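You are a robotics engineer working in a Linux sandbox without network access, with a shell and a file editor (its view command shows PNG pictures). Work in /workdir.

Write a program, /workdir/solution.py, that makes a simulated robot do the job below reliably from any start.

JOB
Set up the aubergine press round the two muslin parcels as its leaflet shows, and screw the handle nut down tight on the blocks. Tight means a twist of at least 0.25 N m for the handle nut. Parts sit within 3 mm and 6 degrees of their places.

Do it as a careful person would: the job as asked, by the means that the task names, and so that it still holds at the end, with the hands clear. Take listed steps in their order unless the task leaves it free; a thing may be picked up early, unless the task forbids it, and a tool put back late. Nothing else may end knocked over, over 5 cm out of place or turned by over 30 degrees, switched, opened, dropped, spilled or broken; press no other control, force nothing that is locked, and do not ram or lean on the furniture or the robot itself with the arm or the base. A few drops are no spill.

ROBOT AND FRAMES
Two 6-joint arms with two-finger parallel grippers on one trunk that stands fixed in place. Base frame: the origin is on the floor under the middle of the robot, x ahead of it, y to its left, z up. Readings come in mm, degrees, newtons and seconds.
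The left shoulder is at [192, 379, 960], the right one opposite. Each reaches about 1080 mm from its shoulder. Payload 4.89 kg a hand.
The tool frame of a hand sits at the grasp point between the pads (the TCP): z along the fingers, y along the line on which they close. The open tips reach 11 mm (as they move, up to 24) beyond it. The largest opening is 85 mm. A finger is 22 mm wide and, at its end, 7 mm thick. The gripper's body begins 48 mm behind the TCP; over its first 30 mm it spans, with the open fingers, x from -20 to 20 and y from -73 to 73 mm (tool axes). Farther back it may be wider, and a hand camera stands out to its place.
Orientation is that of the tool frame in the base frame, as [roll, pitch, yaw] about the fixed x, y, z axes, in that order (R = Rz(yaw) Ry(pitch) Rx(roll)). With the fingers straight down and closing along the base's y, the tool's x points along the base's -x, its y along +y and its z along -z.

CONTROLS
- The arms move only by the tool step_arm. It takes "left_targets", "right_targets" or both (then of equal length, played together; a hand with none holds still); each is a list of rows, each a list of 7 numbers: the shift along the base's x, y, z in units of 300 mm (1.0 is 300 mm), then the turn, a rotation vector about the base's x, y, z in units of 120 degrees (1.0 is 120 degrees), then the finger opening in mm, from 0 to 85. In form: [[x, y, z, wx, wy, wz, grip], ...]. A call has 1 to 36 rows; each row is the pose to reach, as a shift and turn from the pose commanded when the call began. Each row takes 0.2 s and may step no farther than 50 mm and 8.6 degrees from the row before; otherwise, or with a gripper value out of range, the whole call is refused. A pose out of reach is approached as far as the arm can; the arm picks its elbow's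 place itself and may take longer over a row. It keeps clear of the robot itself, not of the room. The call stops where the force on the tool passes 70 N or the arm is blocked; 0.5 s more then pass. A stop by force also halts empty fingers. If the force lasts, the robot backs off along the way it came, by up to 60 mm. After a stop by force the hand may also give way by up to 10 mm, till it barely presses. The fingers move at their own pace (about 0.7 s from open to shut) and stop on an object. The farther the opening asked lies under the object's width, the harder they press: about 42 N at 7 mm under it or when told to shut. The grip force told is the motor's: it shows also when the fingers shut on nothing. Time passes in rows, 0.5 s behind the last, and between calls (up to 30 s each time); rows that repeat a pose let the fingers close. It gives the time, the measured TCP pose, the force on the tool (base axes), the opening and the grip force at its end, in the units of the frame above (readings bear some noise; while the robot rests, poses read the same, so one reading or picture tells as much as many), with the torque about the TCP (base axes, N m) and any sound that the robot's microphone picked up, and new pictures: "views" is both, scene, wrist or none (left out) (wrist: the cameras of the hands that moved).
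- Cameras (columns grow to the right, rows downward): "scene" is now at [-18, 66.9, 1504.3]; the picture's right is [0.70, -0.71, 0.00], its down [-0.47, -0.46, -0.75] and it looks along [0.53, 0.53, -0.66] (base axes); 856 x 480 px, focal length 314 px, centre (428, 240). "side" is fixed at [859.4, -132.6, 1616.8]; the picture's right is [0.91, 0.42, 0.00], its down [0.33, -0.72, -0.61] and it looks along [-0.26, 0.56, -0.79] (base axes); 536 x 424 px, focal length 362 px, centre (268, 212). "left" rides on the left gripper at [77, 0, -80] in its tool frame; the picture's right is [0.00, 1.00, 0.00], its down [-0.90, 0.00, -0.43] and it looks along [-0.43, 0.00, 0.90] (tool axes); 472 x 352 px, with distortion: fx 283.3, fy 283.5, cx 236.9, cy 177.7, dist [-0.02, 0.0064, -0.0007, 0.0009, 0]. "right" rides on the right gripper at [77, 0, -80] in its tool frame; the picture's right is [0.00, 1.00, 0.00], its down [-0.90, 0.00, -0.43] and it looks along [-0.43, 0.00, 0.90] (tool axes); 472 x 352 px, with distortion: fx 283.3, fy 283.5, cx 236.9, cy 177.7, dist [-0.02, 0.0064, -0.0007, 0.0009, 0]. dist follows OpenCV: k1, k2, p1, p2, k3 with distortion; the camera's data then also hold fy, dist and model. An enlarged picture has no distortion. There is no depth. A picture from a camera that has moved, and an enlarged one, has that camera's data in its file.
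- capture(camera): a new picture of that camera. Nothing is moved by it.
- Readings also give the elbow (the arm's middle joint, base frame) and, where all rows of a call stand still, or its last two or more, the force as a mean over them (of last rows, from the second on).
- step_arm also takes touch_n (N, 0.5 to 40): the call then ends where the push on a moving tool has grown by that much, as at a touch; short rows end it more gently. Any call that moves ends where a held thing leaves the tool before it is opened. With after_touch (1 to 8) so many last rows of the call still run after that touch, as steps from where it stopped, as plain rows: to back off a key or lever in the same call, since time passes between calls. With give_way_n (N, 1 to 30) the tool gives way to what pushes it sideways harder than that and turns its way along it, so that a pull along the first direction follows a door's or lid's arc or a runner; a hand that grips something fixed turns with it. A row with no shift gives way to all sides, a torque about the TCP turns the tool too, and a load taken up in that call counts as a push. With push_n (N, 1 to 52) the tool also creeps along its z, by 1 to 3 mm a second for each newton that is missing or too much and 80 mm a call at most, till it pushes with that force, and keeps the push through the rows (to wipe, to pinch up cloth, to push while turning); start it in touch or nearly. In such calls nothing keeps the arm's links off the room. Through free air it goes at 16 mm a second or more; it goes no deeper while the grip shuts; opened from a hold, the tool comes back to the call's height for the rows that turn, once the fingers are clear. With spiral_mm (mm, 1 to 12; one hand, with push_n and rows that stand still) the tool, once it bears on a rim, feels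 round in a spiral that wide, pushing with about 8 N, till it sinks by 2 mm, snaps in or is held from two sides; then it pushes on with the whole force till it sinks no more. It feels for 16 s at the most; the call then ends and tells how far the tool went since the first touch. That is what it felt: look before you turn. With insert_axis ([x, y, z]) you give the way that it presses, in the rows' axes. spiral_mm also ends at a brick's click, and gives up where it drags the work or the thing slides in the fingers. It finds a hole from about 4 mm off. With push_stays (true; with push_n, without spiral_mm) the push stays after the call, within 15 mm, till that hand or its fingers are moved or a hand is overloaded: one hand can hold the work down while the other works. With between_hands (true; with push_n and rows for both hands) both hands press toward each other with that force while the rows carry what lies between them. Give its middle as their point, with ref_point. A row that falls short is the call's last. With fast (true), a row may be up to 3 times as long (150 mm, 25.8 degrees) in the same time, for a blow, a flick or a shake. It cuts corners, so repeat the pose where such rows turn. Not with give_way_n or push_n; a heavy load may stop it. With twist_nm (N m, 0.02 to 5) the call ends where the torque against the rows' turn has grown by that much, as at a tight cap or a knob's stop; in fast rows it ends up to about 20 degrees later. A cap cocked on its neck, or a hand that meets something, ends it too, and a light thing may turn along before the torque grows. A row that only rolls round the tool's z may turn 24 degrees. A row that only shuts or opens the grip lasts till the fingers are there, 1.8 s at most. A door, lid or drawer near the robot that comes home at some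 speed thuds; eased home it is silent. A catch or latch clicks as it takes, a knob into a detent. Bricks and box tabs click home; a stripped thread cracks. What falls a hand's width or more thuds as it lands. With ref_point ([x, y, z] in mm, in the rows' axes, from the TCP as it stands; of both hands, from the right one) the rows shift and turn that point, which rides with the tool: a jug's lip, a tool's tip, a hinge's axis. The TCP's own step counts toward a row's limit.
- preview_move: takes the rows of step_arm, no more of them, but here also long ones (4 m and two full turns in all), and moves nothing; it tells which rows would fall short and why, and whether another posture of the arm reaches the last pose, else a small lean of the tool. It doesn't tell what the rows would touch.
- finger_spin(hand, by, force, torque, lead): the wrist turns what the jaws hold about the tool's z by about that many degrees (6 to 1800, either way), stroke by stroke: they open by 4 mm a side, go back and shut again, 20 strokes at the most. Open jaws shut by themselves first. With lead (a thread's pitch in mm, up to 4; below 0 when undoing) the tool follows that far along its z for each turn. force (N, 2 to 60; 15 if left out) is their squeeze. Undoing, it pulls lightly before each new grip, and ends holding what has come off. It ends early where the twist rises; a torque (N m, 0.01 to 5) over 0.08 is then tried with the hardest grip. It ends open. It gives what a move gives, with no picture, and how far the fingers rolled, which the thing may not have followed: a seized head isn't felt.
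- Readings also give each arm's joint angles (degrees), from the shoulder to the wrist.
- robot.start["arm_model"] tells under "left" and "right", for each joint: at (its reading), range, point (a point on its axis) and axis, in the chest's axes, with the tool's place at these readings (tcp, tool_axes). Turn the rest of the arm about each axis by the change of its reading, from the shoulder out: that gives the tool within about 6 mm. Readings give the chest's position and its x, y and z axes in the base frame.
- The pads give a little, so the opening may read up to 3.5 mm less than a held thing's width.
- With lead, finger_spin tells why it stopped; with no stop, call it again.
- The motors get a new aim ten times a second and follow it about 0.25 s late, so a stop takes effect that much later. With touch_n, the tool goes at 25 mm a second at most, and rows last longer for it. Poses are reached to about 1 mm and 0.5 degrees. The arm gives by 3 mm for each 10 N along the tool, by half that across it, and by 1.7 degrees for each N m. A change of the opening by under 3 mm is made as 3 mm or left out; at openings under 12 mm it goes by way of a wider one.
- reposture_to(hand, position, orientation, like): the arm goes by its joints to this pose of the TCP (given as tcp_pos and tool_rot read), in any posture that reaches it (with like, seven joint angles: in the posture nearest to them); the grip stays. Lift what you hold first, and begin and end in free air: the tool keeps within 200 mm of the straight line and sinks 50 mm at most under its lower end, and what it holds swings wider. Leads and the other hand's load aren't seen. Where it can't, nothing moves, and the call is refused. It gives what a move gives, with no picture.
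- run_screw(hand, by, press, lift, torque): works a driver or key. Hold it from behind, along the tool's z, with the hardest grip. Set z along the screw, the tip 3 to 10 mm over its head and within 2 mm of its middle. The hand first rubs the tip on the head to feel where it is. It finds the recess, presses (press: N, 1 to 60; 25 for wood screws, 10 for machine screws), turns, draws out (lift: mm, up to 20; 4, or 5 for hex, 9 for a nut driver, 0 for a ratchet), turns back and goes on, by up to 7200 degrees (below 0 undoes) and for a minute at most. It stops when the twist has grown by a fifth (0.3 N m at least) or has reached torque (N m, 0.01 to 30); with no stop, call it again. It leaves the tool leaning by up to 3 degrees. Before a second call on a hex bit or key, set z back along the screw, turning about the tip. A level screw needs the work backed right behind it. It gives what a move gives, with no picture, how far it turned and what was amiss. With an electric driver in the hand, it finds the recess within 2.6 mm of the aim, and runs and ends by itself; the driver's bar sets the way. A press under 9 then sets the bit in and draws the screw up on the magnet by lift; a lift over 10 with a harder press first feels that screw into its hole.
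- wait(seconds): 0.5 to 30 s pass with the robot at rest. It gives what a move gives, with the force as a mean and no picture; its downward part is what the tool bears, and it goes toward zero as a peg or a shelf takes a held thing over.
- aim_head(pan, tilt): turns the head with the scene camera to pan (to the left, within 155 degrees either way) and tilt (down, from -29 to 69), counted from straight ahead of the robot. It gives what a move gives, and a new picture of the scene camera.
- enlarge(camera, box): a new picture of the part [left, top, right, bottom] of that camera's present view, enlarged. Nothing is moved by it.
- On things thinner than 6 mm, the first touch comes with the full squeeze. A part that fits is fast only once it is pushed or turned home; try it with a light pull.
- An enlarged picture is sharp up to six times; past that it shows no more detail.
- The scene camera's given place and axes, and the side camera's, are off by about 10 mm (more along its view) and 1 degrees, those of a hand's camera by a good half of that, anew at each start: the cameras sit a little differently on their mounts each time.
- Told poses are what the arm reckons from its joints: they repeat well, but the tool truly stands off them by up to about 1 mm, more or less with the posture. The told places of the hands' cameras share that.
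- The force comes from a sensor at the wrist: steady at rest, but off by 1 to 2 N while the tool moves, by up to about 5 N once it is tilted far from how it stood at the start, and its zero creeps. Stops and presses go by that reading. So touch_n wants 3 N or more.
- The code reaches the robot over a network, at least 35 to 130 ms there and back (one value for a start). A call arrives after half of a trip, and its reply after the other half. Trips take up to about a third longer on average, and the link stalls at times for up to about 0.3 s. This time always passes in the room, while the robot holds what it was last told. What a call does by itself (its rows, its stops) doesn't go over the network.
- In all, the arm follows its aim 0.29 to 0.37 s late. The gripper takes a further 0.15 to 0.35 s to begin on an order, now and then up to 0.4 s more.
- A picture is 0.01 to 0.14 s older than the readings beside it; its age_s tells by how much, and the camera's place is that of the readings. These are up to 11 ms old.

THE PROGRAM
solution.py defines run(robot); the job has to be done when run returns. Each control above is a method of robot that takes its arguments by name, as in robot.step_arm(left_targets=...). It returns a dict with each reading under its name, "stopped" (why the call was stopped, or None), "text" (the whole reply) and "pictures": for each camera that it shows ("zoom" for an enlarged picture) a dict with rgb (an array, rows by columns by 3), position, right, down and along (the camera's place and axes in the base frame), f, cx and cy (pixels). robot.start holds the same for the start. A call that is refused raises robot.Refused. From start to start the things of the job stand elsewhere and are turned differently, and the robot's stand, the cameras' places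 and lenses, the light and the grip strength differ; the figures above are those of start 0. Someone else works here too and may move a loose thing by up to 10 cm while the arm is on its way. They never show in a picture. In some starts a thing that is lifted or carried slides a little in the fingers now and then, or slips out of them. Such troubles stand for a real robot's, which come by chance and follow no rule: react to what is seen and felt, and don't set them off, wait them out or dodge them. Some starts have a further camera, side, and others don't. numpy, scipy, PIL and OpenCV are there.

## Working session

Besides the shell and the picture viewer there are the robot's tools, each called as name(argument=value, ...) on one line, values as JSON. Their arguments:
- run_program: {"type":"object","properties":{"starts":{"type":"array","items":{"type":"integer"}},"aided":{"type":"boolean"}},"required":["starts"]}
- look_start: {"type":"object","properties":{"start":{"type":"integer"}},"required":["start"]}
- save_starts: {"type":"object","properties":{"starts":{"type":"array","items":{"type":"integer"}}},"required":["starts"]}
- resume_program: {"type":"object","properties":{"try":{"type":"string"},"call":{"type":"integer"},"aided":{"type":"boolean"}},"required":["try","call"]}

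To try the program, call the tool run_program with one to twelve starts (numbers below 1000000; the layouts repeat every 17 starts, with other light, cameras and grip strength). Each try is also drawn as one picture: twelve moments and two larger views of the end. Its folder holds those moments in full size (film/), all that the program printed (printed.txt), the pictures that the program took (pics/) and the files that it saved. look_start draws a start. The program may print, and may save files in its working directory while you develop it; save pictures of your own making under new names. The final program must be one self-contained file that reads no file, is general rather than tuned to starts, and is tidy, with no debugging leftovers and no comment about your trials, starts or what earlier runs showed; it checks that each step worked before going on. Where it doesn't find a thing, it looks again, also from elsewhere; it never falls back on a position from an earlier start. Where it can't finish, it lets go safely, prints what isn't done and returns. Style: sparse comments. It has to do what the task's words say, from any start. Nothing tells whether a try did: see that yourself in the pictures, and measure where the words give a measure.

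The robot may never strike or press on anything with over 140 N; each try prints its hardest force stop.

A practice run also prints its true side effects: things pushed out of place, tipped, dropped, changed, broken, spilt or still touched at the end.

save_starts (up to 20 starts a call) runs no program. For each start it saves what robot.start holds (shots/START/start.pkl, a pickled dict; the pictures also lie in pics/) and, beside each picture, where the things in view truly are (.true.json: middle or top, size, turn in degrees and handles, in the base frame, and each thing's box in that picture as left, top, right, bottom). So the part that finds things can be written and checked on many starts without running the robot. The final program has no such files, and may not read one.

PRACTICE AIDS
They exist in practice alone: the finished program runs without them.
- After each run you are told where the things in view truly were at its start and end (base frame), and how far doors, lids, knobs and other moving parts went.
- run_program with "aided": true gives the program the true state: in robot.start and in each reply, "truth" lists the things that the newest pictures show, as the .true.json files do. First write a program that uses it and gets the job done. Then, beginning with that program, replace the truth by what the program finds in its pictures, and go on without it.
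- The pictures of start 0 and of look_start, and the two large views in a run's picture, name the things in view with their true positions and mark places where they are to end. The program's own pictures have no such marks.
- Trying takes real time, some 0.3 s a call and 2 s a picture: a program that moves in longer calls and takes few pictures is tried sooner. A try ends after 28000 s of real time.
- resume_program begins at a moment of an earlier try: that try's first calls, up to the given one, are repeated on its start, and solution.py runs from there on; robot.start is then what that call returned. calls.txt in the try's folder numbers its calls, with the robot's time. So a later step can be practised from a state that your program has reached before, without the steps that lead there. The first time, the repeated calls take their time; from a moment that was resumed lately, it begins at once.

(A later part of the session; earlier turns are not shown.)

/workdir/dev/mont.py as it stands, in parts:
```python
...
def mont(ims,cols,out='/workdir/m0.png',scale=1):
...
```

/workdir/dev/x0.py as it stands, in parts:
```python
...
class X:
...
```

View /workdir/m0.png

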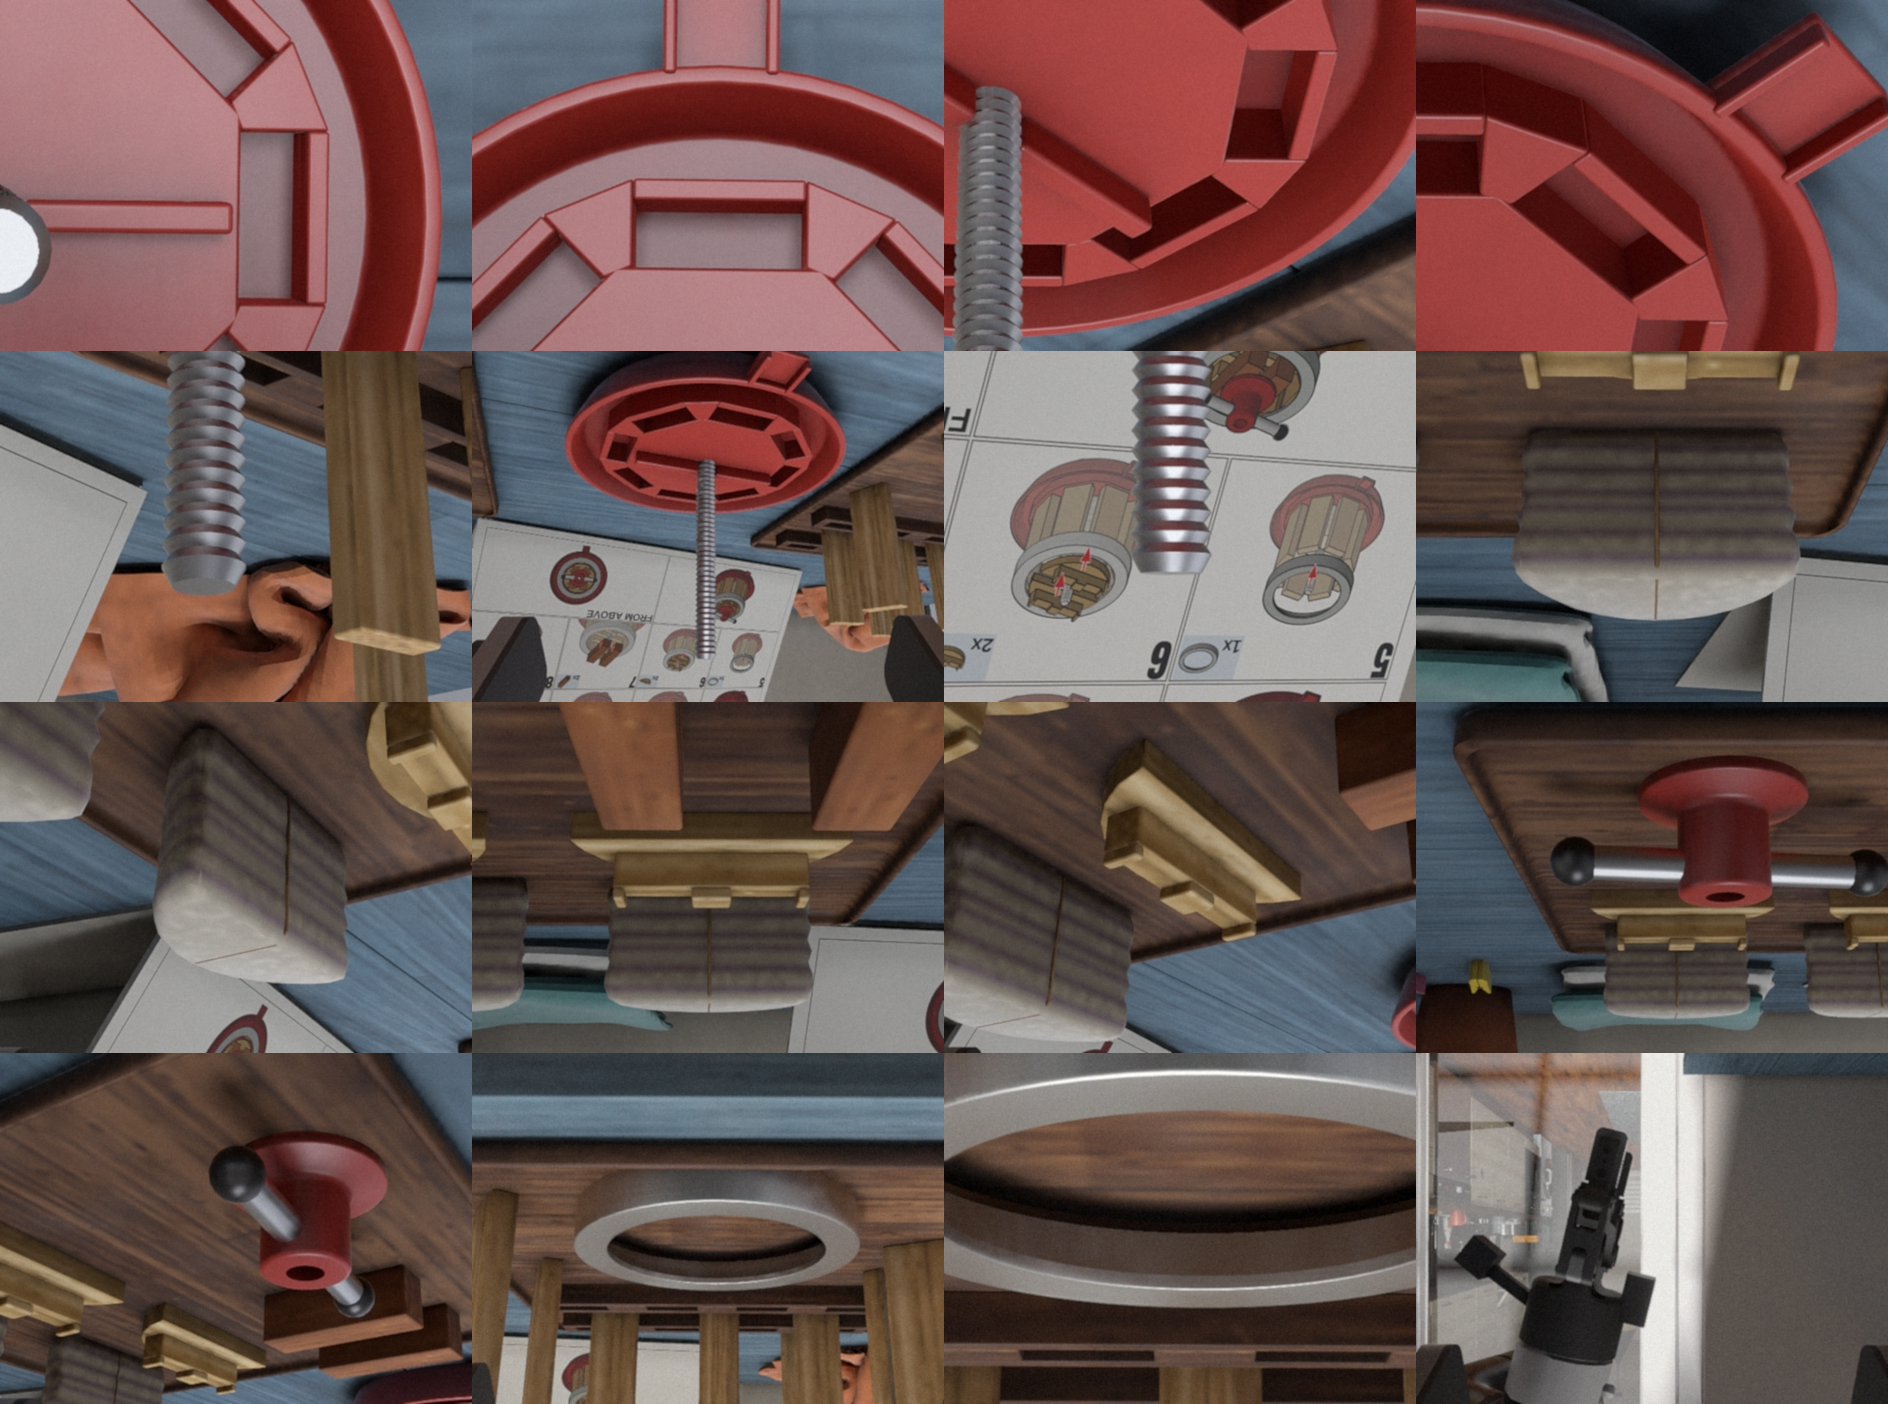

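View /workdir/m1.png

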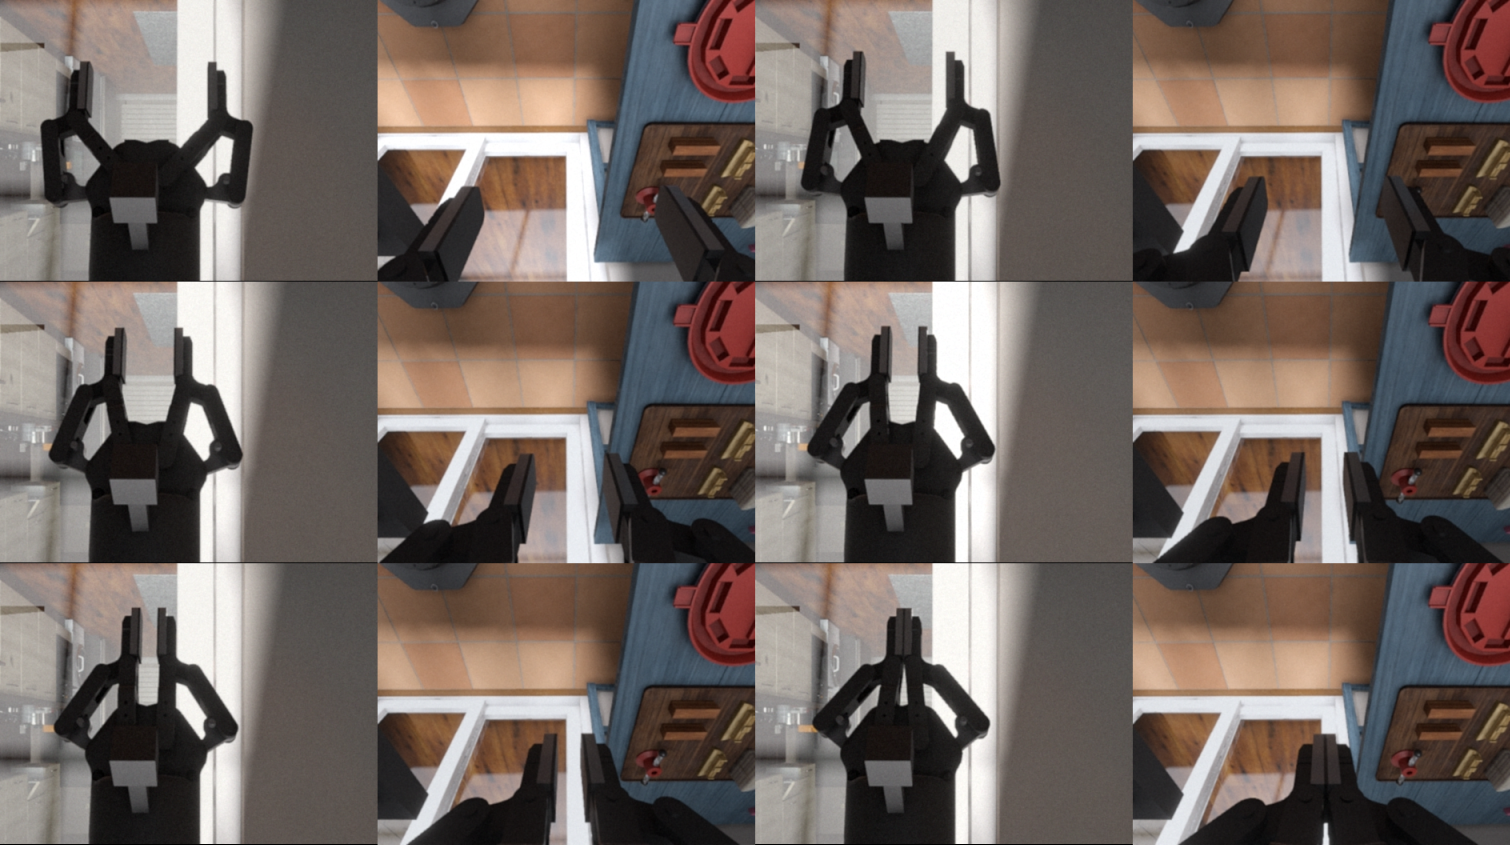

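```bash
cd /workdir; sed -n 7,11p runs/005_start16/printed.txt | cut -c1-330; cat > dev/v0.py <<'E'
import numpy as np, cv2, pickle
from scipy.spatial.transform import Rotation as Ro
from scipy.optimize import least_squares
np.set_printoptions(precision=2,suppress=True,linewidth=200)
class V:
    def __init__(s,pic,hand):
        im=pic['rgb']; s.f,s.cx,s.cy=pic['f'],pic['cx'],pic['cy']
        if 'dist' in pic:
            K=np.array([[s.f,0,s.cx],[0,pic['fy'],s.cy],[0,0,1]]);K2=K.copy();K2[1,1]=s.f
            im=cv2.undistort(im,K,np.array(pic['dist']),None,K2)
        s.rgb=im; s.hand=hand; s.p=np.array(pic['position'],float)
        s.R=Ro.from_matrix(np.array([pic['right'],pic['down'],pic['along']]).T).as_matrix()
        s.im=cv2.GaussianBlur(np.sqrt(im.astype(np.float32)/255)*100,(0,0),0.7)
    def cam(s,c): return s.p+s.R@c[:3], s.R@Ro.from_rotvec(np.radians(c[3:6])).as_matrix()
    def proj(s,X,c):
        p,R=s.cam(c); q=(X-p)@R
        return q[...,:2]/q[...,2:]*s.f+[s.cx-.5,s.cy-.5]
    def ray(s,uv,c):
        p,R=s.cam(c); uv=np.asarray(uv,float)
        d=np.concatenate([(uv-[s.cx-.5,s.cy-.5])/s.f,np.ones(uv.shape[:-1]+(1,))],-1)@R.T
        return p,d
    def onz(s,uv,z,c):
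        p,d=s.ray(uv,c); return p+d*((z-p[2])/d[...,2:])
def seg(a,b,step=3,trim=1):
    a=np.array(a,float);b=np.array(b,float);L=np.linalg.norm(b-a);d=(b-a)/L
    t=np.linspace(trim,L-trim,step)
    return np.c_[a+t[:,None]*d,np.tile(d,(step,1))]
def circ(r,z,n=60,a0=0,a1=360,c=(0,0)):
    a=np.radians(a0+(a1-a0)*(np.arange(n)+.5)/n)
    return np.c_[c[0]+r*np.cos(a),c[1]+r*np.sin(a),np.full(n,z),-np.sin(a),np.cos(a),np.zeros(n)]
def rot(E,a,t=(0,0,0)):
    R=Ro.from_euler('z',a,degrees=True).as_matrix()
    return np.c_[E[:,:3]@R.T+t,E[:,3:6]@R.T]
def search(v,E,c,wmm):
    u=v.proj(E[:,:3],c);t=v.proj(E[:,:3]+E[:,3:6]*.5,c)-u;t/=np.linalg.norm(t,axis=1)[:,None]+1e-9
    n=np.c_[-t[:,1],t[:,0]]
    sc=v.f/np.linalg.norm(E[:,:3].mean(0)-v.p); W=max(1.5,wmm*sc)
    k=np.arange(-np.ceil(W)-1,np.ceil(W)+1.01,.5)
    pr=0
    for o in(-1.5,0,1.5):
        P=(u[:,None]+k[None,:,None]*n[:,None]+o*t[:,None]).astype(np.float32)
        pr=pr+cv2.remap(v.im,P[...,0],P[...,1],cv2.INTER_LINEAR,borderMode=cv2.BORDER_REPLICATE)/3
    g=np.linalg.norm(pr[:,2:]-pr[:,:-2],axis=2);k=k[1:-1]
    pk=(g[:,1:-1]>=g[:,2:])&(g[:,1:-1]>g[:,:-2])
    s=pk*np.sqrt(g[:,1:-1])*np.exp(-.5*(k[1:-1]/W)**2*2);i=s.argmax(1)+1;r=np.arange(len(u))
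    a,b,d=g[r,i-1],g[r,i],g[r,i+1];off=k[i]+.25*np.clip((a-d)/(a-2*b+d-1e-9),-1,1)
    ok=(s.max(1)>0)&(b>.8)&(u[:,0]>3)&(u[:,1]>3)&(u[:,0]<v.im.shape[1]-4)&(u[:,1]<v.im.shape[0]-4)
    return u+off[:,None]*n,n,ok,sc
def fit(views,model,P,free,ws=(4,3,2,1.5,1,1),calfree=False):
    P=dict(P)
    def un(x):
        Q=dict(P);Q.update(zip(free,x));return Q,(x[len(free):] if calfree else P['cal'])
    for w in ws:
        x0=np.r_[[P[k] for k in free],P['cal'] if calfree else []]
        M=[search(v,model(P,v),P['cal'],w) for v in views]
        def res(x):
            Q,c=un(x)
            return np.concatenate([(((v.proj(model(Q,v)[:,:3],c)-m)*n).sum(1)/sc)[ok] for v,(m,n,ok,sc) in zip(views,M)]+[(x-x0)*.02])
        r=least_squares(res,x0,loss='cauchy',f_scale=w/4,max_nfev=12)
        Q,c=un(r.x);P=Q;P['cal']=np.array(c)
    print('med',np.median(np.abs(r.fun)).round(3),{k:round(float(P[k]),2) for k in free},P['cal'])
    return P
def draw(v,E,c,k=1):
    im=cv2.resize(v.rgb,None,fx=k,fy=k,interpolation=cv2.INTER_CUBIC)
    for u in (v.proj(E[:,:3],c)+.5)*k-.5:
        if np.abs(u).max()<5000: cv2.circle(im,(int(u[0]*16),int(u[1]*16)),12,(0,255,0),-1,cv2.LINE_AA,4)
    return im
E
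cat > dev/g1.py <<'E'
from v0 import *;from mont import *
S=pickle.load(open('../runs/005_start16/shots.pkl','rb'));S4=pickle.load(open('../runs/004_start16/shots.pkl','rb'))
vs=[V(s['pic'],s['hand']) for s in S]
def pan(P,v):
    z=P['zp'];r0,r1,w=P['r0'],P['r1'],P['w']
    sl=np.vstack([seg((r0,-w,z),(r0,w,z),8,2),seg((r1,-w,z),(r1,w,z),8,2),seg((r0,w,z),(r1,w,z),4,2),seg((r0,-w,z),(r1,-w,z),4,2)])
    E=np.vstack([circ(P['R'],P['zr'],90)]+[rot(sl,45*i) for i in range(8)])
    return rot(E,P['a'],(P['x'],P['y'],0))
P=dict(x=737,y=-79,a=-91,R=86.5,zr=760,zp=758,r0=46,r1=59.5,w=16.5,cal=np.zeros(6))
W=[vs[i] for i in (0,1,2,3,4,8,12)]
P=fit(W,lambda P,v:pan(P,v)[:90],P,['x','y','zr'],ws=(8,6,4,3,2,1),calfree=True)
P=fit(W,pan,P,['a','zp'],ws=(4,3,2))
W+=[vs[i] for i in (5,6,9,10)]
P=fit(W,pan,P,['x','y','a','R','zr','zp','r0','r1','w'],ws=(2,1.5,1,1,.7),calfree=True)
pickle.dump(P,open('P16.pkl','wb'))
mont([draw(v,pan(P,v),P['cal']) for v in [vs[i] for i in (0,2,8,12,5,6,9,10)]],4)
E
cd dev; python3 g1.py
```

```text
move right [ 602.16 -128.08  898.01] err [-0.06  0.68 -0.41] [-0.03 -0.12  0.13] F [-1.4, 0.1, 0.5] T [0.04, -0.11, 0.0] w 85.2 0.1 t 26.6 None
move right [ 795.08 -286.    866.82] err [ 0.32  0.4  -0.82] [-0.08  0.1   0.04] F [-2.0, 0.3, -0.3] T [0.01, -0.28, 0.04] w 85.2 0.0 t 32.5 None
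move right [ 928.89 -286.    904.95] err [-30.09  -0.3   -0.75] [ -0.  -13.6  -0. ] F [0.7, 0.0, 0.8] T [-0.01, 0.09, -0.01] w 85.2 0.1 t 35.8 None
move right [ 928.89 -286.    944.95] err [-31.39  -0.1  -19.45] [  0.  -13.9  -0. ] F [0.5, 0.4, 0.8] T [-0.08, 0.07, -0.01] w 85.2 0.0 t 36.9 None
move right [ 854.2  -356.66  882.7 ] err [-32.2   -0.44 -18.7 ] [12.12 -7.01 -0.1 ] F [0.6, 0.4, 2.6] T [-0.19, 0.2, 0.04] w 85.2 0.1 t 39.9 None
med 0.273 {'x': 745.93, 'y': -78.82, 'zr': 762.4} [-2.44 18.58 -3.32  3.03  0.4  -0.28]
med 0.558 {'a': -90.57, 'zp': 757.27} [-2.44 18.58 -3.32  3.03  0.4  -0.28]
med 0.292 {'x': 746.19, 'y': -78.95, 'a': -90.7, 'R': 87.19, 'zr': 763.25, 'zp': 756.67, 'r0': 47.26, 'r1': 62.18, 'w': 17.25} [-2.25 14.96 -6.21  2.3   0.32 -0.05]
```

View /workdir/m0.png

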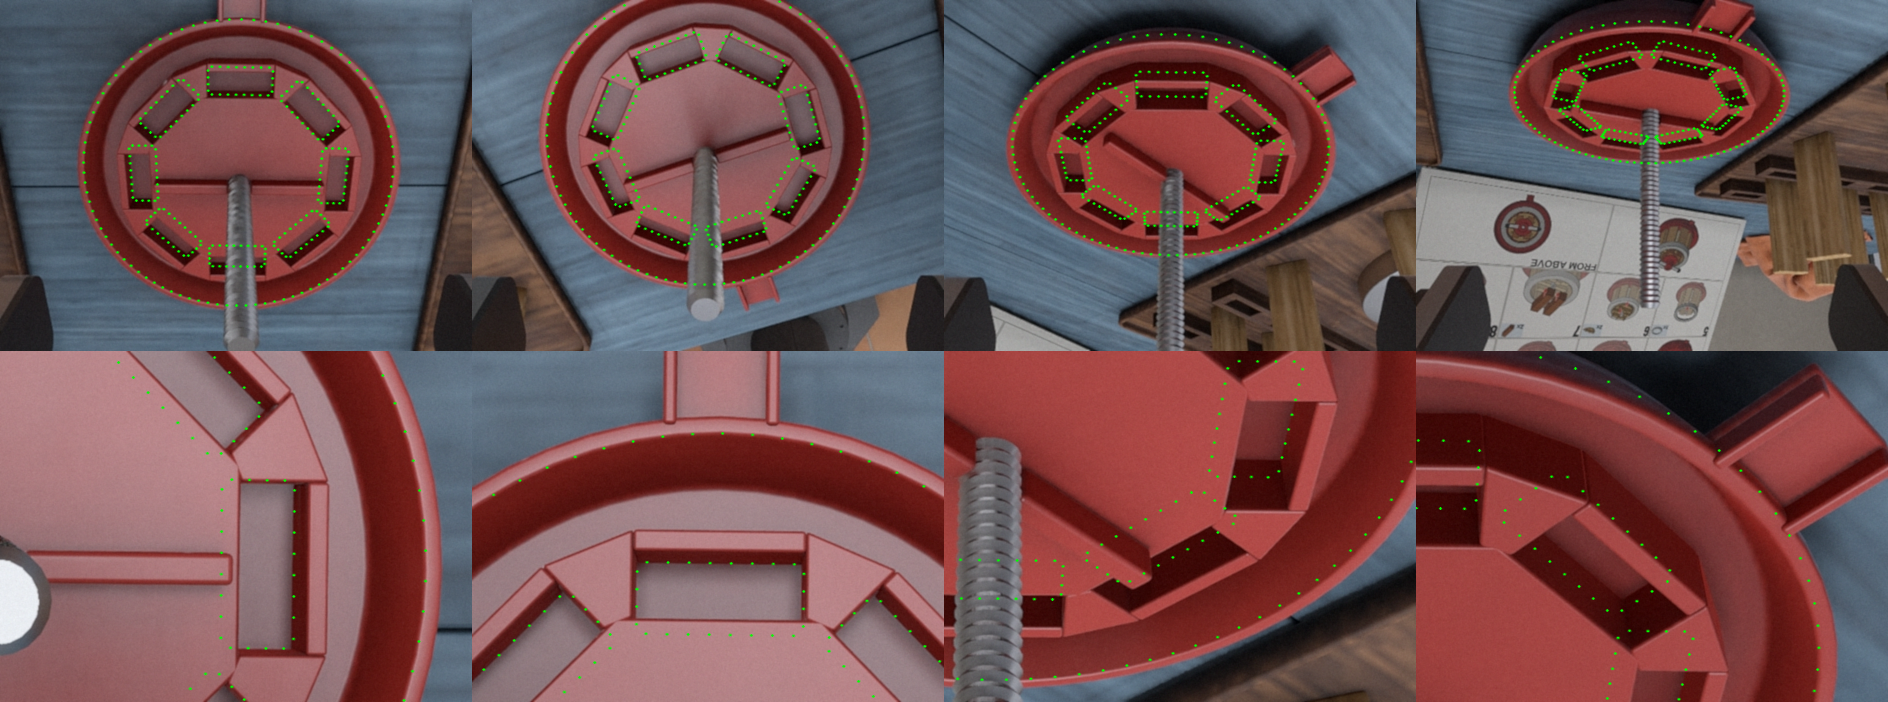

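```bash
cd /workdir/dev; cat > g2.py <<'E'
from v0 import *;from mont import *
S=pickle.load(open('../runs/005_start16/shots.pkl','rb'));S4=pickle.load(open('../runs/004_start16/shots.pkl','rb'))
def ortho(v,c,z,ctr,half,mm):
    a=np.arange(-half,half,mm);X,Y=np.meshgrid(a,-a)
    u=v.proj(np.dstack([X+ctr[0],Y+ctr[1],np.full_like(X,z)]),c).astype(np.float32)
    return cv2.remap(v.rgb,u[...,0],u[...,1],cv2.INTER_CUBIC),u
def ba(vs,ctr):
    c=np.zeros(6);sift=cv2.SIFT_create(contrastThreshold=.01);F=[]
    for v in vs:
        o,u=ortho(v,c,748,ctr,300,.6)
        k,d=sift.detectAndCompute(cv2.cvtColor(o,cv2.COLOR_RGB2GRAY),cv2.erode((o.max(2)>0).astype(np.uint8),np.ones((15,15))))
        xy=np.array([q.pt for q in k],np.float32)
        F.append((cv2.remap(u,xy[None,:,0],xy[None,:,1],cv2.INTER_LINEAR)[0],d,xy))
    M=[]
    for i in range(len(vs)):
        for j in range(i):
            if np.linalg.norm(vs[i].p-vs[j].p)<10: continue
            m=[a for a,b in cv2.BFMatcher().knnMatch(F[i][1],F[j][1],2) if a.distance<.75*b.distance and np.linalg.norm(F[i][2][a.queryIdx]-F[j][2][a.trainIdx])<50]
            if len(m)>3: M.append((i,j,F[i][0][[a.queryIdx for a in m]],F[j][0][[a.trainIdx for a in m]]))
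    print(len(M),sum(len(m[2]) for m in M))
    def res(c):
        o=[]
        for i,j,a,b in M:
            p,d=vs[i].ray(a,c);q,e=vs[j].ray(b,c);n=np.cross(d,e);o.append(n@(p-q)/np.linalg.norm(n,axis=1))
        return np.concatenate(o+[c*.01])
    for f in(3,1,.3): r=least_squares(res,c,loss='cauchy',f_scale=f);c=r.x
    print(c,np.median(abs(r.fun)),np.sqrt(np.diag(np.linalg.inv(r.jac.T@r.jac)))*.3)
    return c
if __name__=='__main__':
    ba([V(s['pic'],0) for s in S4[:12]],(745,-79))
    c=ba([V(s['pic'],0) for s in S4[:12]+S[:13]],(745,-79))
    cl=ba([V(s['pic'],0) for s in S[23:30]],(699,177))
    pickle.dump((c,cl),open('c16.pkl','wb'))
E
python3 g2.py
```

```text
60 1314
[ -0.03  -0.48 269.65   7.13   1.04 -26.84] 0.12090622339328863 [0.03 0.05 0.21 0.66 1.1  6.14]
157 2961
[-2.38  1.56  9.1  -0.18  0.39 -0.15] 0.6079666874571907 [0.12 0.12 0.61 0.02 0.02 0.03]
17 340
[ -2.33   0.48 286.85  -3.31  11.6  -35.66] 0.2563766865943575 [0.32 0.37 1.44 2.02 0.41 4.29]
```

```bash
cd /workdir/dev; cat > g1.py <<'E'
from v0 import *;from mont import *
S=pickle.load(open('../runs/005_start16/shots.pkl','rb'));S4=pickle.load(open('../runs/004_start16/shots.pkl','rb'))
vs=[V(s['pic'],s['hand']) for s in S]
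def pan(P,v):
    z=P['zp'];r0,r1,w=P['r0'],P['r1'],P['w']
    sl=np.vstack([seg((r0,-w,z),(r0,w,z),8,2),seg((r1,-w,z),(r1,w,z),8,2),seg((r0,w,z),(r1,w,z),4,2),seg((r0,-w,z),(r1,-w,z),4,2)])
    E=np.vstack([circ(P['R'],P['zr'],90)]+[rot(sl,45*i) for i in range(8)])
    return rot(E,P['a'],(P['x'],P['y'],0))
if __name__=='__main__':
  P=dict(x=745.7,y=-79,a=-90.7,R=86.5,zr=762,zp=758,r0=49,r1=62.5,w=16.8,cal=np.array([-2.38,1.56,3,-.18,.39,-.15]))
  W=[vs[i] for i in (0,1,2,3,4)]
  P=fit(W,lambda P,v:pan(P,v)[:90],P,['x','y','zr'],ws=(8,6,4,3))
  P=fit(W,pan,P,['a','zp'],ws=(4,3,2))
  P=fit(W,pan,P,['x','y','a','zr','zp','r0','r1','w'],ws=(3,2,2,1.5),calfree=True)
  W+=[vs[i] for i in (8,12,5,6,9,10)]
  P=fit(W,pan,P,['x','y','a','zr','zp','r0','r1','w'],ws=(3,2,2,1.5,1,1,.7),calfree=True)
  pickle.dump(P,open('P16.pkl','wb'))
  for v in W: fit([v],pan,P,['x','y','a'],ws=(1.5,1,.7))
  mont([draw(v,pan(P,v),P['cal']) for v in [vs[i] for i in (0,2,8,12,5,6,9,10)]],4)
E
python3 g1.py
```

```text
med 0.827 {'x': 746.82, 'y': -78.54, 'zr': 760.66} [-2.38  1.56  3.   -0.18  0.39 -0.15]
med 0.688 {'a': -90.47, 'zp': 763.39} [-2.38  1.56  3.   -0.18  0.39 -0.15]
med 0.119 {'x': 746.31, 'y': -78.55, 'a': -89.07, 'zr': 766.43, 'zp': 765.41, 'r0': 49.45, 'r1': 63.57, 'w': 17.53} [-4.97  2.69 -7.93 -0.02  0.9  -1.44]
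med 0.165 {'x': 746.29, 'y': -78.68, 'a': -89.79, 'zr': 766.35, 'zp': 765.3, 'r0': 49.49, 'r1': 63.56, 'w': 17.5} [-4.56  1.75 -7.68 -0.19  0.79 -0.76]
med 0.085 {'x': 746.37, 'y': -78.6, 'a': -89.71} [-4.56  1.75 -7.68 -0.19  0.79 -0.76]
med 0.096 {'x': 746.25, 'y': -78.8, 'a': -89.74} [-4.56  1.75 -7.68 -0.19  0.79 -0.76]
med 0.132 {'x': 746.25, 'y': -78.48, 'a': -89.74} [-4.56  1.75 -7.68 -0.19  0.79 -0.76]
med 0.082 {'x': 746.34, 'y': -78.7, 'a': -89.76} [-4.56  1.75 -7.68 -0.19  0.79 -0.76]
med 0.101 {'x': 746.29, 'y': -78.82, 'a': -89.87} [-4.56  1.75 -7.68 -0.19  0.79 -0.76]
med 0.257 {'x': 746.18, 'y': -78.53, 'a': -89.54} [-4.56  1.75 -7.68 -0.19  0.79 -0.76]
med 0.416 {'x': 745.13, 'y': -78.8, 'a': -89.21} [-4.56  1.75 -7.68 -0.19  0.79 -0.76]
med 0.056 {'x': 746.13, 'y': -78.56, 'a': -89.94} [-4.56  1.75 -7.68 -0.19  0.79 -0.76]
med 0.058 {'x': 745.92, 'y': -78.84, 'a': -89.74} [-4.56  1.75 -7.68 -0.19  0.79 -0.76]
med 0.114 {'x': 746.32, 'y': -78.55, 'a': -89.82} [-4.56  1.75 -7.68 -0.19  0.79 -0.76]
med 0.118 {'x': 746.36, 'y': -78.16, 'a': -89.69} [-4.56  1.75 -7.68 -0.19  0.79 -0.76]
```

View /workdir/m0.png

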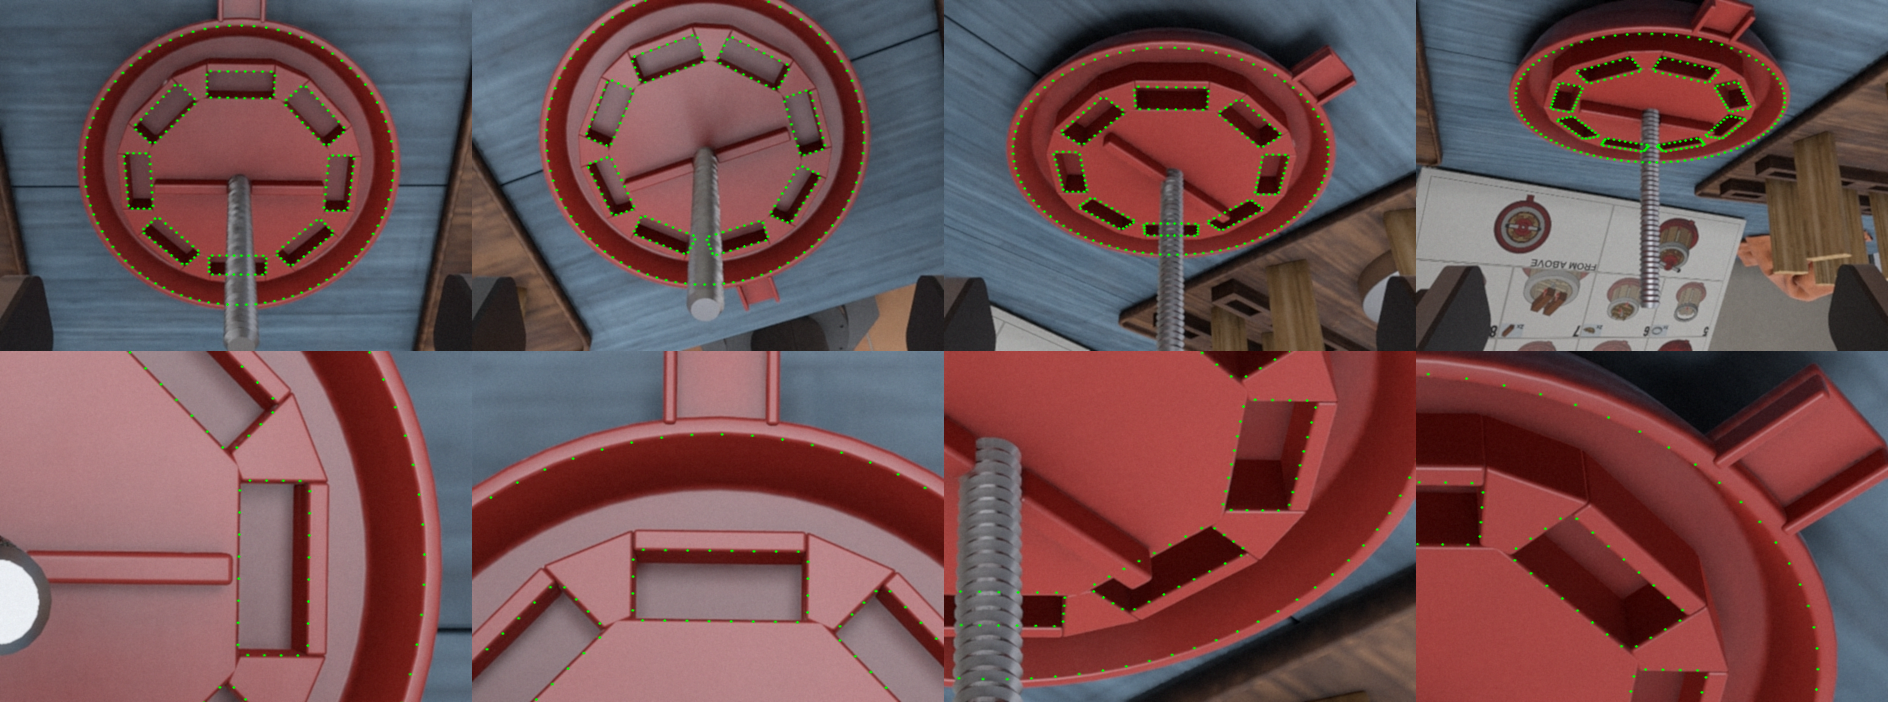

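```bash
cd /workdir/dev; cat > g3.py <<'E'
from g1 import *
from g2 import ortho
P=pickle.load(open('P16.pkl','rb'))
k=83.6/86.5
P.update(Ri=83.6,r0=P['r0']*k,r1=P['r1']*k,w=P['w']*k,zo=764.5)
P['cal']=P['cal']+[0,0,9,0,0,0]
def pan2(P,v):
    Q=dict(P);Q['R']=P['Ri']
    return np.vstack([pan(Q,v),rot(circ(86.5,P['zr']-1,180),0,(P['x'],P['y'],0))])
W=[vs[i] for i in (0,1,2,3,4,8,5,6,9,10)]+[V(S4[i]['pic'],0) for i in(0,2,4,6,8,10)]
P=fit(W,pan2,P,['x','y','a','zr','zp'],ws=(2,1.5,1),calfree=True)
P=fit(W,pan2,P,['x','y','a','zr','zp','r0','r1','w','Ri'],ws=(1.5,1,1,.7),calfree=True)
for v in W: fit([v],pan2,P,['x','y','a'],ws=(1.5,1,.7))
pickle.dump(P,open('P16b.pkl','wb'))
E
python3 g3.py | cut -c1-220
```

```text
med 0.313 {'x': 745.97, 'y': -78.78, 'a': -90.43, 'zr': 766.61, 'zp': 765.35} [-2.84  0.26  1.54 -0.47  0.45 -0.14]
med 0.249 {'x': 745.99, 'y': -78.63, 'a': -89.76, 'zr': 767.71, 'zp': 765.55, 'r0': 47.57, 'r1': 60.92, 'w': 16.73, 'Ri': 82.51} [-4.59  2.03  3.35 -0.12  0.84 -0.75]
med 0.175 {'x': 745.98, 'y': -78.59, 'a': -89.72} [-4.59  2.03  3.35 -0.12  0.84 -0.75]
med 0.163 {'x': 745.86, 'y': -78.84, 'a': -89.74} [-4.59  2.03  3.35 -0.12  0.84 -0.75]
med 0.149 {'x': 745.94, 'y': -78.58, 'a': -89.75} [-4.59  2.03  3.35 -0.12  0.84 -0.75]
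med 0.176 {'x': 746.07, 'y': -78.68, 'a': -89.77} [-4.59  2.03  3.35 -0.12  0.84 -0.75]
med 0.12 {'x': 745.95, 'y': -78.79, 'a': -89.89} [-4.59  2.03  3.35 -0.12  0.84 -0.75]
med 0.254 {'x': 745.89, 'y': -78.46, 'a': -89.65} [-4.59  2.03  3.35 -0.12  0.84 -0.75]
med 0.188 {'x': 745.73, 'y': -78.64, 'a': -90.06} [-4.59  2.03  3.35 -0.12  0.84 -0.75]
med 0.27 {'x': 745.64, 'y': -78.64, 'a': -89.69} [-4.59  2.03  3.35 -0.12  0.84 -0.75]
med 0.126 {'x': 745.75, 'y': -78.74, 'a': -90.04} [-4.59  2.03  3.35 -0.12  0.84 -0.75]
med 0.146 {'x': 746.06, 'y': -77.77, 'a': -89.28} [-4.59  2.03  3.35 -0.12  0.84 -0.75]
med 0.272 {'x': 745.98, 'y': -78.62, 'a': -89.63} [-4.59  2.03  3.35 -0.12  0.84 -0.75]
med 0.312 {'x': 746.09, 'y': -78.65, 'a': -89.65} [-4.59  2.03  3.35 -0.12  0.84 -0.75]
med 0.327 {'x': 746.34, 'y': -78.57, 'a': -89.65} [-4.59  2.03  3.35 -0.12  0.84 -0.75]
med 0.288 {'x': 745.97, 'y': -78.78, 'a': -89.61} [-4.59  2.03  3.35 -0.12  0.84 -0.75]
med 0.274 {'x': 746.19, 'y': -78.53, 'a': -89.91} [-4.59  2.03  3.35 -0.12  0.84 -0.75]
med 0.438 {'x': 746.09, 'y': -78.64, 'a': -89.35} [-4.59  2.03  3.35 -0.12  0.84 -0.75]
```

```bash
cd /workdir/dev; cat > g4.py <<'E'
from g1 import *
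P=pickle.load(open('P16b.pkl','rb'))
def rect(a,b,z,n=8,m=8):
    return np.vstack([seg((-a,-b,z),(a,-b,z),n,2),seg((-a,b,z),(a,b,z),n,2),seg((a,-b,z),(a,b,z),m,2),seg((-a,-b,z),(-a,b,z),m,2)])
def pan2(P,v):
    Q=dict(P);Q['R']=P['Ri']
    return np.vstack([pan(Q,v)[90:],rot(circ(P['R'],P['zr']-1,180),0,(P['x'],P['y'],0))])
def blocks(P,v):
    return np.vstack([rot(rect(P['bw'],P['bl'],P['bz'],6,16),P['ba'],(P['bx%d'%i],P['by%d'%i],0)) for i in(0,1)])
P.update(bw=10,bl=36,bz=769,ba=-91,bx0=725,by0=-250,bx1=724,by1=-302)
B=[V(S4[i]['pic'],'b') for i in(18,19,20)]
P=fit(B,blocks,P,['ba','bx0','by0','bx1','by1','bz'],ws=(3,2,1.5,1))
W=[vs[i] for i in (0,1,2,3,4,8,5,6,9,10)]
B+=[V(S4[i]['pic'],'b') for i in(0,6,8)]
f=lambda P,v:blocks(P,v) if v.hand=='b' else pan2(P,v)
P=fit(W+B,f,P,['x','y','a','R','zr','zp','r0','r1','w','ba','bx0','by0','bx1','by1','bz','bw','bl'],ws=(3,2,2,1.5,1,1,.7),calfree=True)
for v in B: fit([v],blocks,P,['ba','bx0','by0','bx1','by1'],ws=(2,1.5,1))
pickle.dump(P,open('P16c.pkl','wb'))
mont([draw(v,f(P,v),P['cal']) for v in B+[vs[5],vs[10]]],4)
E
python3 g4.py | cut -c1-420
```

```text
med 0.192 {'ba': -89.43, 'bx0': 725.05, 'by0': -250.21, 'bx1': 725.62, 'by1': -302.62, 'bz': 768.99} [-4.59  2.03  3.35 -0.12  0.84 -0.75]
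med 0.174 {'x': 745.88, 'y': -78.83, 'a': -90.98, 'R': 85.82, 'zr': 767.89, 'zp': 765.62, 'r0': 47.26, 'r1': 60.5, 'w': 16.57, 'ba': -90.65, 'bx0': 725.48, 'by0': -250.21, 'bx1': 724.95, 'by1': -302.17, 'bz': 768.53, 'bw': 9.9, 'bl': 35.75} [-1.67  1.68  5.3  -0.17  0.21  0.27]
med 0.126 {'ba': -90.52, 'bx0': 725.47, 'by0': -250.23, 'bx1': 725.06, 'by1': -302.22} [-1.67  1.68  5.3  -0.17  0.21  0.27]
med 0.074 {'ba': -90.55, 'bx0': 725.27, 'by0': -250.24, 'bx1': 724.79, 'by1': -302.03} [-1.67  1.68  5.3  -0.17  0.21  0.27]
med 0.049 {'ba': -90.77, 'bx0': 725.32, 'by0': -250.16, 'bx1': 724.9, 'by1': -302.24} [-1.67  1.68  5.3  -0.17  0.21  0.27]
med 0.06 {'ba': -90.72, 'bx0': 725.42, 'by0': -250.21, 'bx1': 725.01, 'by1': -302.06} [-1.67  1.68  5.3  -0.17  0.21  0.27]
med 0.2 {'ba': -90.42, 'bx0': 725.58, 'by0': -250.41, 'bx1': 725.07, 'by1': -302.12} [-1.67  1.68  5.3  -0.17  0.21  0.27]
med 0.092 {'ba': -90.74, 'bx0': 725.65, 'by0': -250.27, 'bx1': 725.02, 'by1': -302.19} [-1.67  1.68  5.3  -0.17  0.21  0.27]
```

```bash
cd /workdir/dev; cat > g5.py <<'E'
from g1 import *
P=pickle.load(open('P16c.pkl','rb'));c=P['cal']+[0,0,-1.2,0,0,0]
def plane(v,c,o,ex,ey,rx,ry,mm=.25,grid=5):
    a=np.arange(rx[0],rx[1],mm);b=np.arange(ry[1],ry[0],-mm);X,Y=np.meshgrid(a,b)
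    u=v.proj(np.array(o)+X[...,None]*np.array(ex)+Y[...,None]*np.array(ey),c).astype(np.float32)
    im=cv2.remap(v.rgb,u[...,0],u[...,1],cv2.INTER_CUBIC)
    im=(255*(im/255.)**.7).astype(np.uint8)
    for x in np.arange(np.ceil(rx[0]/grid)*grid,rx[1],grid):
        for y in np.arange(np.ceil(ry[0]/grid)*grid,ry[1],grid):
            i,j=int(round((ry[1]-y)/mm)),int(round((x-rx[0])/mm))
            if 0<i<im.shape[0]: im[i,j]=(0,255,0)
            if x%10==0 and y%10==0: im[max(i-1,0):i+2,j]=(0,255,255);im[min(i,im.shape[0]-1),max(j-1,0):j+2]=(0,255,255)
        if x%10==0: cv2.putText(im,'%d'%x,(j-8,10),0,.33,(255,255,0))
    for y in np.arange(np.ceil(ry[0]/10)*10,ry[1],10): cv2.putText(im,'%d'%y,(0,int((ry[1]-y)/mm)+3),0,.33,(255,255,0))
    return im
if __name__=='__main__':
    a=np.radians(-90.7);ex=np.array([np.cos(a),np.sin(a),0]);ey=np.array([-np.sin(a),np.cos(a),0]);ez=np.array([0,0,1.])
    ims=[]
    b=np.array([826,-285,745.])
    ims.append(plane(vs[17],c,b-19*ey,ex,ez,(-55,55),(-10,40),.2))
    ims.append(plane(vs[17],c,b-6*ey,ex,ez,(-55,55),(-10,40),.2))
    ims.append(plane(V(S4[15]['pic'],0),c,b+8*ez,ex,ey,(-55,55),(-25,25),.2))
    ims.append(plane(V(S4[15]['pic'],0),c,b+26*ez,ex,ey,(-55,55),(-25,25),.2))
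    ims.append(plane(V(S4[16]['pic'],0),c,b+8*ez,ex,ey,(-55,55),(-25,25),.2))
    ims.append(plane(V(S4[16]['pic'],0),c,b+26*ez,ex,ey,(-55,55),(-25,25),.2))
    b=np.array([895,-286,745.])
    ims.append(plane(V(S4[12]['pic'],0),c,b+52*ez,ex,ey,(-55,55),(-25,25),.2))
    ims.append(plane(V(S4[13]['pic'],0),c,b+52*ez,ex,ey,(-55,55),(-25,25),.2))
    b=np.array([745.9,-78.8,740])
    ims.append(plane(vs[9],c,b-2.5*ey,ex,ez,(-65,45),(0,50),.2))
    mont(ims,3)
    v=vs[5];p,d=v.ray([294,215],c);t=(-60.9-(p-b)@ex)/(d@ex);print('slot floor',p+t*d)
    v=vs[6];p,d=v.ray([720-472,213],c);t=(-60.9-(p-b)@ey)/(d@ey);print('slot floor',p+t*d)
    for z in (770,773): print([(vs[5].onz(u,z,c)-b)@np.c_[ex,ey] for u in ([231,203],[231,233])])
    print([(vs[5].onz(u,765,c)-b)@np.c_[ex,ey] for u in ([240,200],[310,200],[327,200])])
E
python3 g5.py
```

```text
slot floor [746.79 -17.91 751.73]
slot floor [685.01 -77.97 751.28]
[array([-45. ,  -2.6]), array([-45.06,   3.05])]
[array([-44.48,  -2.67]), array([-44.53,   2.92])]
[array([-47.59,  -3.07]), array([-61.03,  -3.18]), array([-64.29,  -3.21])]
```

View /workdir/m0.png

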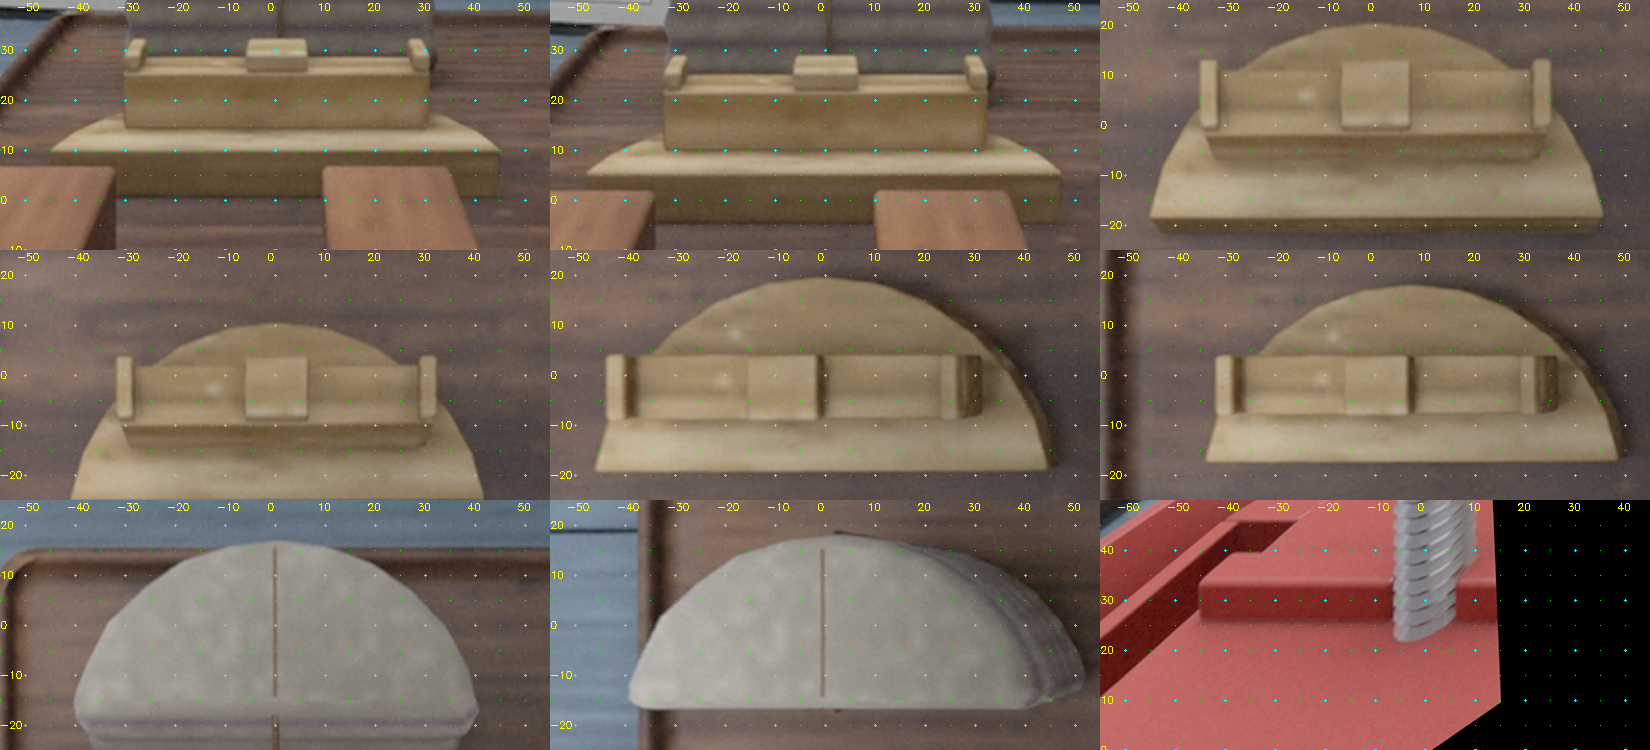

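```bash
cd /workdir/dev; cat > g6.py <<'E'
from g5 import *
def hoop(P,v):
    a=np.degrees(np.arctan2(v.p[1]-P['y'],v.p[0]-P['x']))
    return rot(np.vstack([circ(P['R'],P['z'],60,a+100,a+260),circ(P['Ri'],P['z'],60,a-80,a+80)]),0,(P['x'],P['y'],0))
H=dict(x=699,y=177,z=764,R=67,Ri=52,cal=np.zeros(6))
W=vs[23:28]
H=fit(W,hoop,H,['Ri'],ws=(8,6,4,3,2),calfree=True)
H=fit(W,hoop,H,['x','y','Ri'],ws=(2,1.5,1),calfree=True)
ims=[draw(v,hoop(H,v),H['cal']) for v in vs[23:25]]
ex,ey,ez=np.eye(3)
ims.append(plane(vs[29],H['cal'],(699+H['Ri'],177,745),ey,ez,(-40,40),(-10,30),.2))
def nut(P,v):
    return rot(np.vstack([circ(P['r'],P['z'],40),circ(P['ri'],P['z'],20)]),0,(P['x'],P['y'],0))
B=[V(S4[i]['pic'],'b') for i in(21,22,23)]
for z in (780,785,790): print([v.onz(u,z,c) for v,u in zip(B,([294,108],[790-472,229],[1136-944,116]))])
N=dict(z=785,r=14,ri=6.5,cal=c);N['x'],N['y'],_=B[0].onz([294,108],785,c)
N=fit(B,nut,N,['x','y','z','r','ri'],ws=(3,2,1.5,1))
ims.append(plane(vs[20],c,(N['x'],N['y'],745),ey,ez,(-60,60),(-10,55),.22))
ims.append(plane(B[1],c,(N['x'],N['y'],778),ey,ex,(-60,60),(-32,32),.22))
ims.append(plane(B[1],c,(N['x'],N['y'],749),ey,ex,(-60,60),(-32,32),.22))
for i in (30,31,35,39):
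    p,R=S[i]['pose'];
E
python3 - <<'E'
s=open('/workdir/dev/g6.py').read().split("for i in (30,31")[0]
s+='''
mont(ims,3)
ims=[]
for i in (31,35,39):
    p,R=S[i+1]['pose']
    ims.append(plane(vs[i],H['cal'],p+R[:,0]*0,R[:,1],R[:,2],(-90,90),(-120,35),.33,10))
R=Ro.from_euler('y',-13.7,degrees=True).as_matrix()@np.diag([-1.,1,-1])
ims.append(plane(vs[30],H['cal'],[518.1,-100.1,981],R[:,0],R[:,2],(-75,105),(-150,25),.33,10))
mont(ims,2,'/workdir/m1.png')
'''
open('/workdir/dev/g6.py','w').write(s)
E
python3 g6.py
```

```text
med 0.787 {'Ri': 52.67} [ 37.74  -3.55 -11.51  -1.38  -7.07  23.39]
med 0.123 {'x': 700.43, 'y': 178.27, 'Ri': 51.97} [  7.82   4.54 -12.7    1.14  -1.84   4.8 ]
[array([ 688.89, -392.73,  780.  ]), array([ 688.71, -392.38,  780.  ]), array([ 689.03, -393.27,  780.  ])]
[array([ 687.12, -393.22,  785.  ]), array([ 689.48, -395.3 ,  785.  ]), array([ 687.93, -390.54,  785.  ])]
[array([ 685.35, -393.71,  790.  ]), array([ 690.25, -398.22,  790.  ]), array([ 686.83, -387.82,  790.  ])]
med 0.15 {'x': 688.9, 'y': -392.68, 'z': 781.63, 'r': 13.97, 'ri': 6.11} [-1.67  1.68  4.1  -0.17  0.21  0.27]
```

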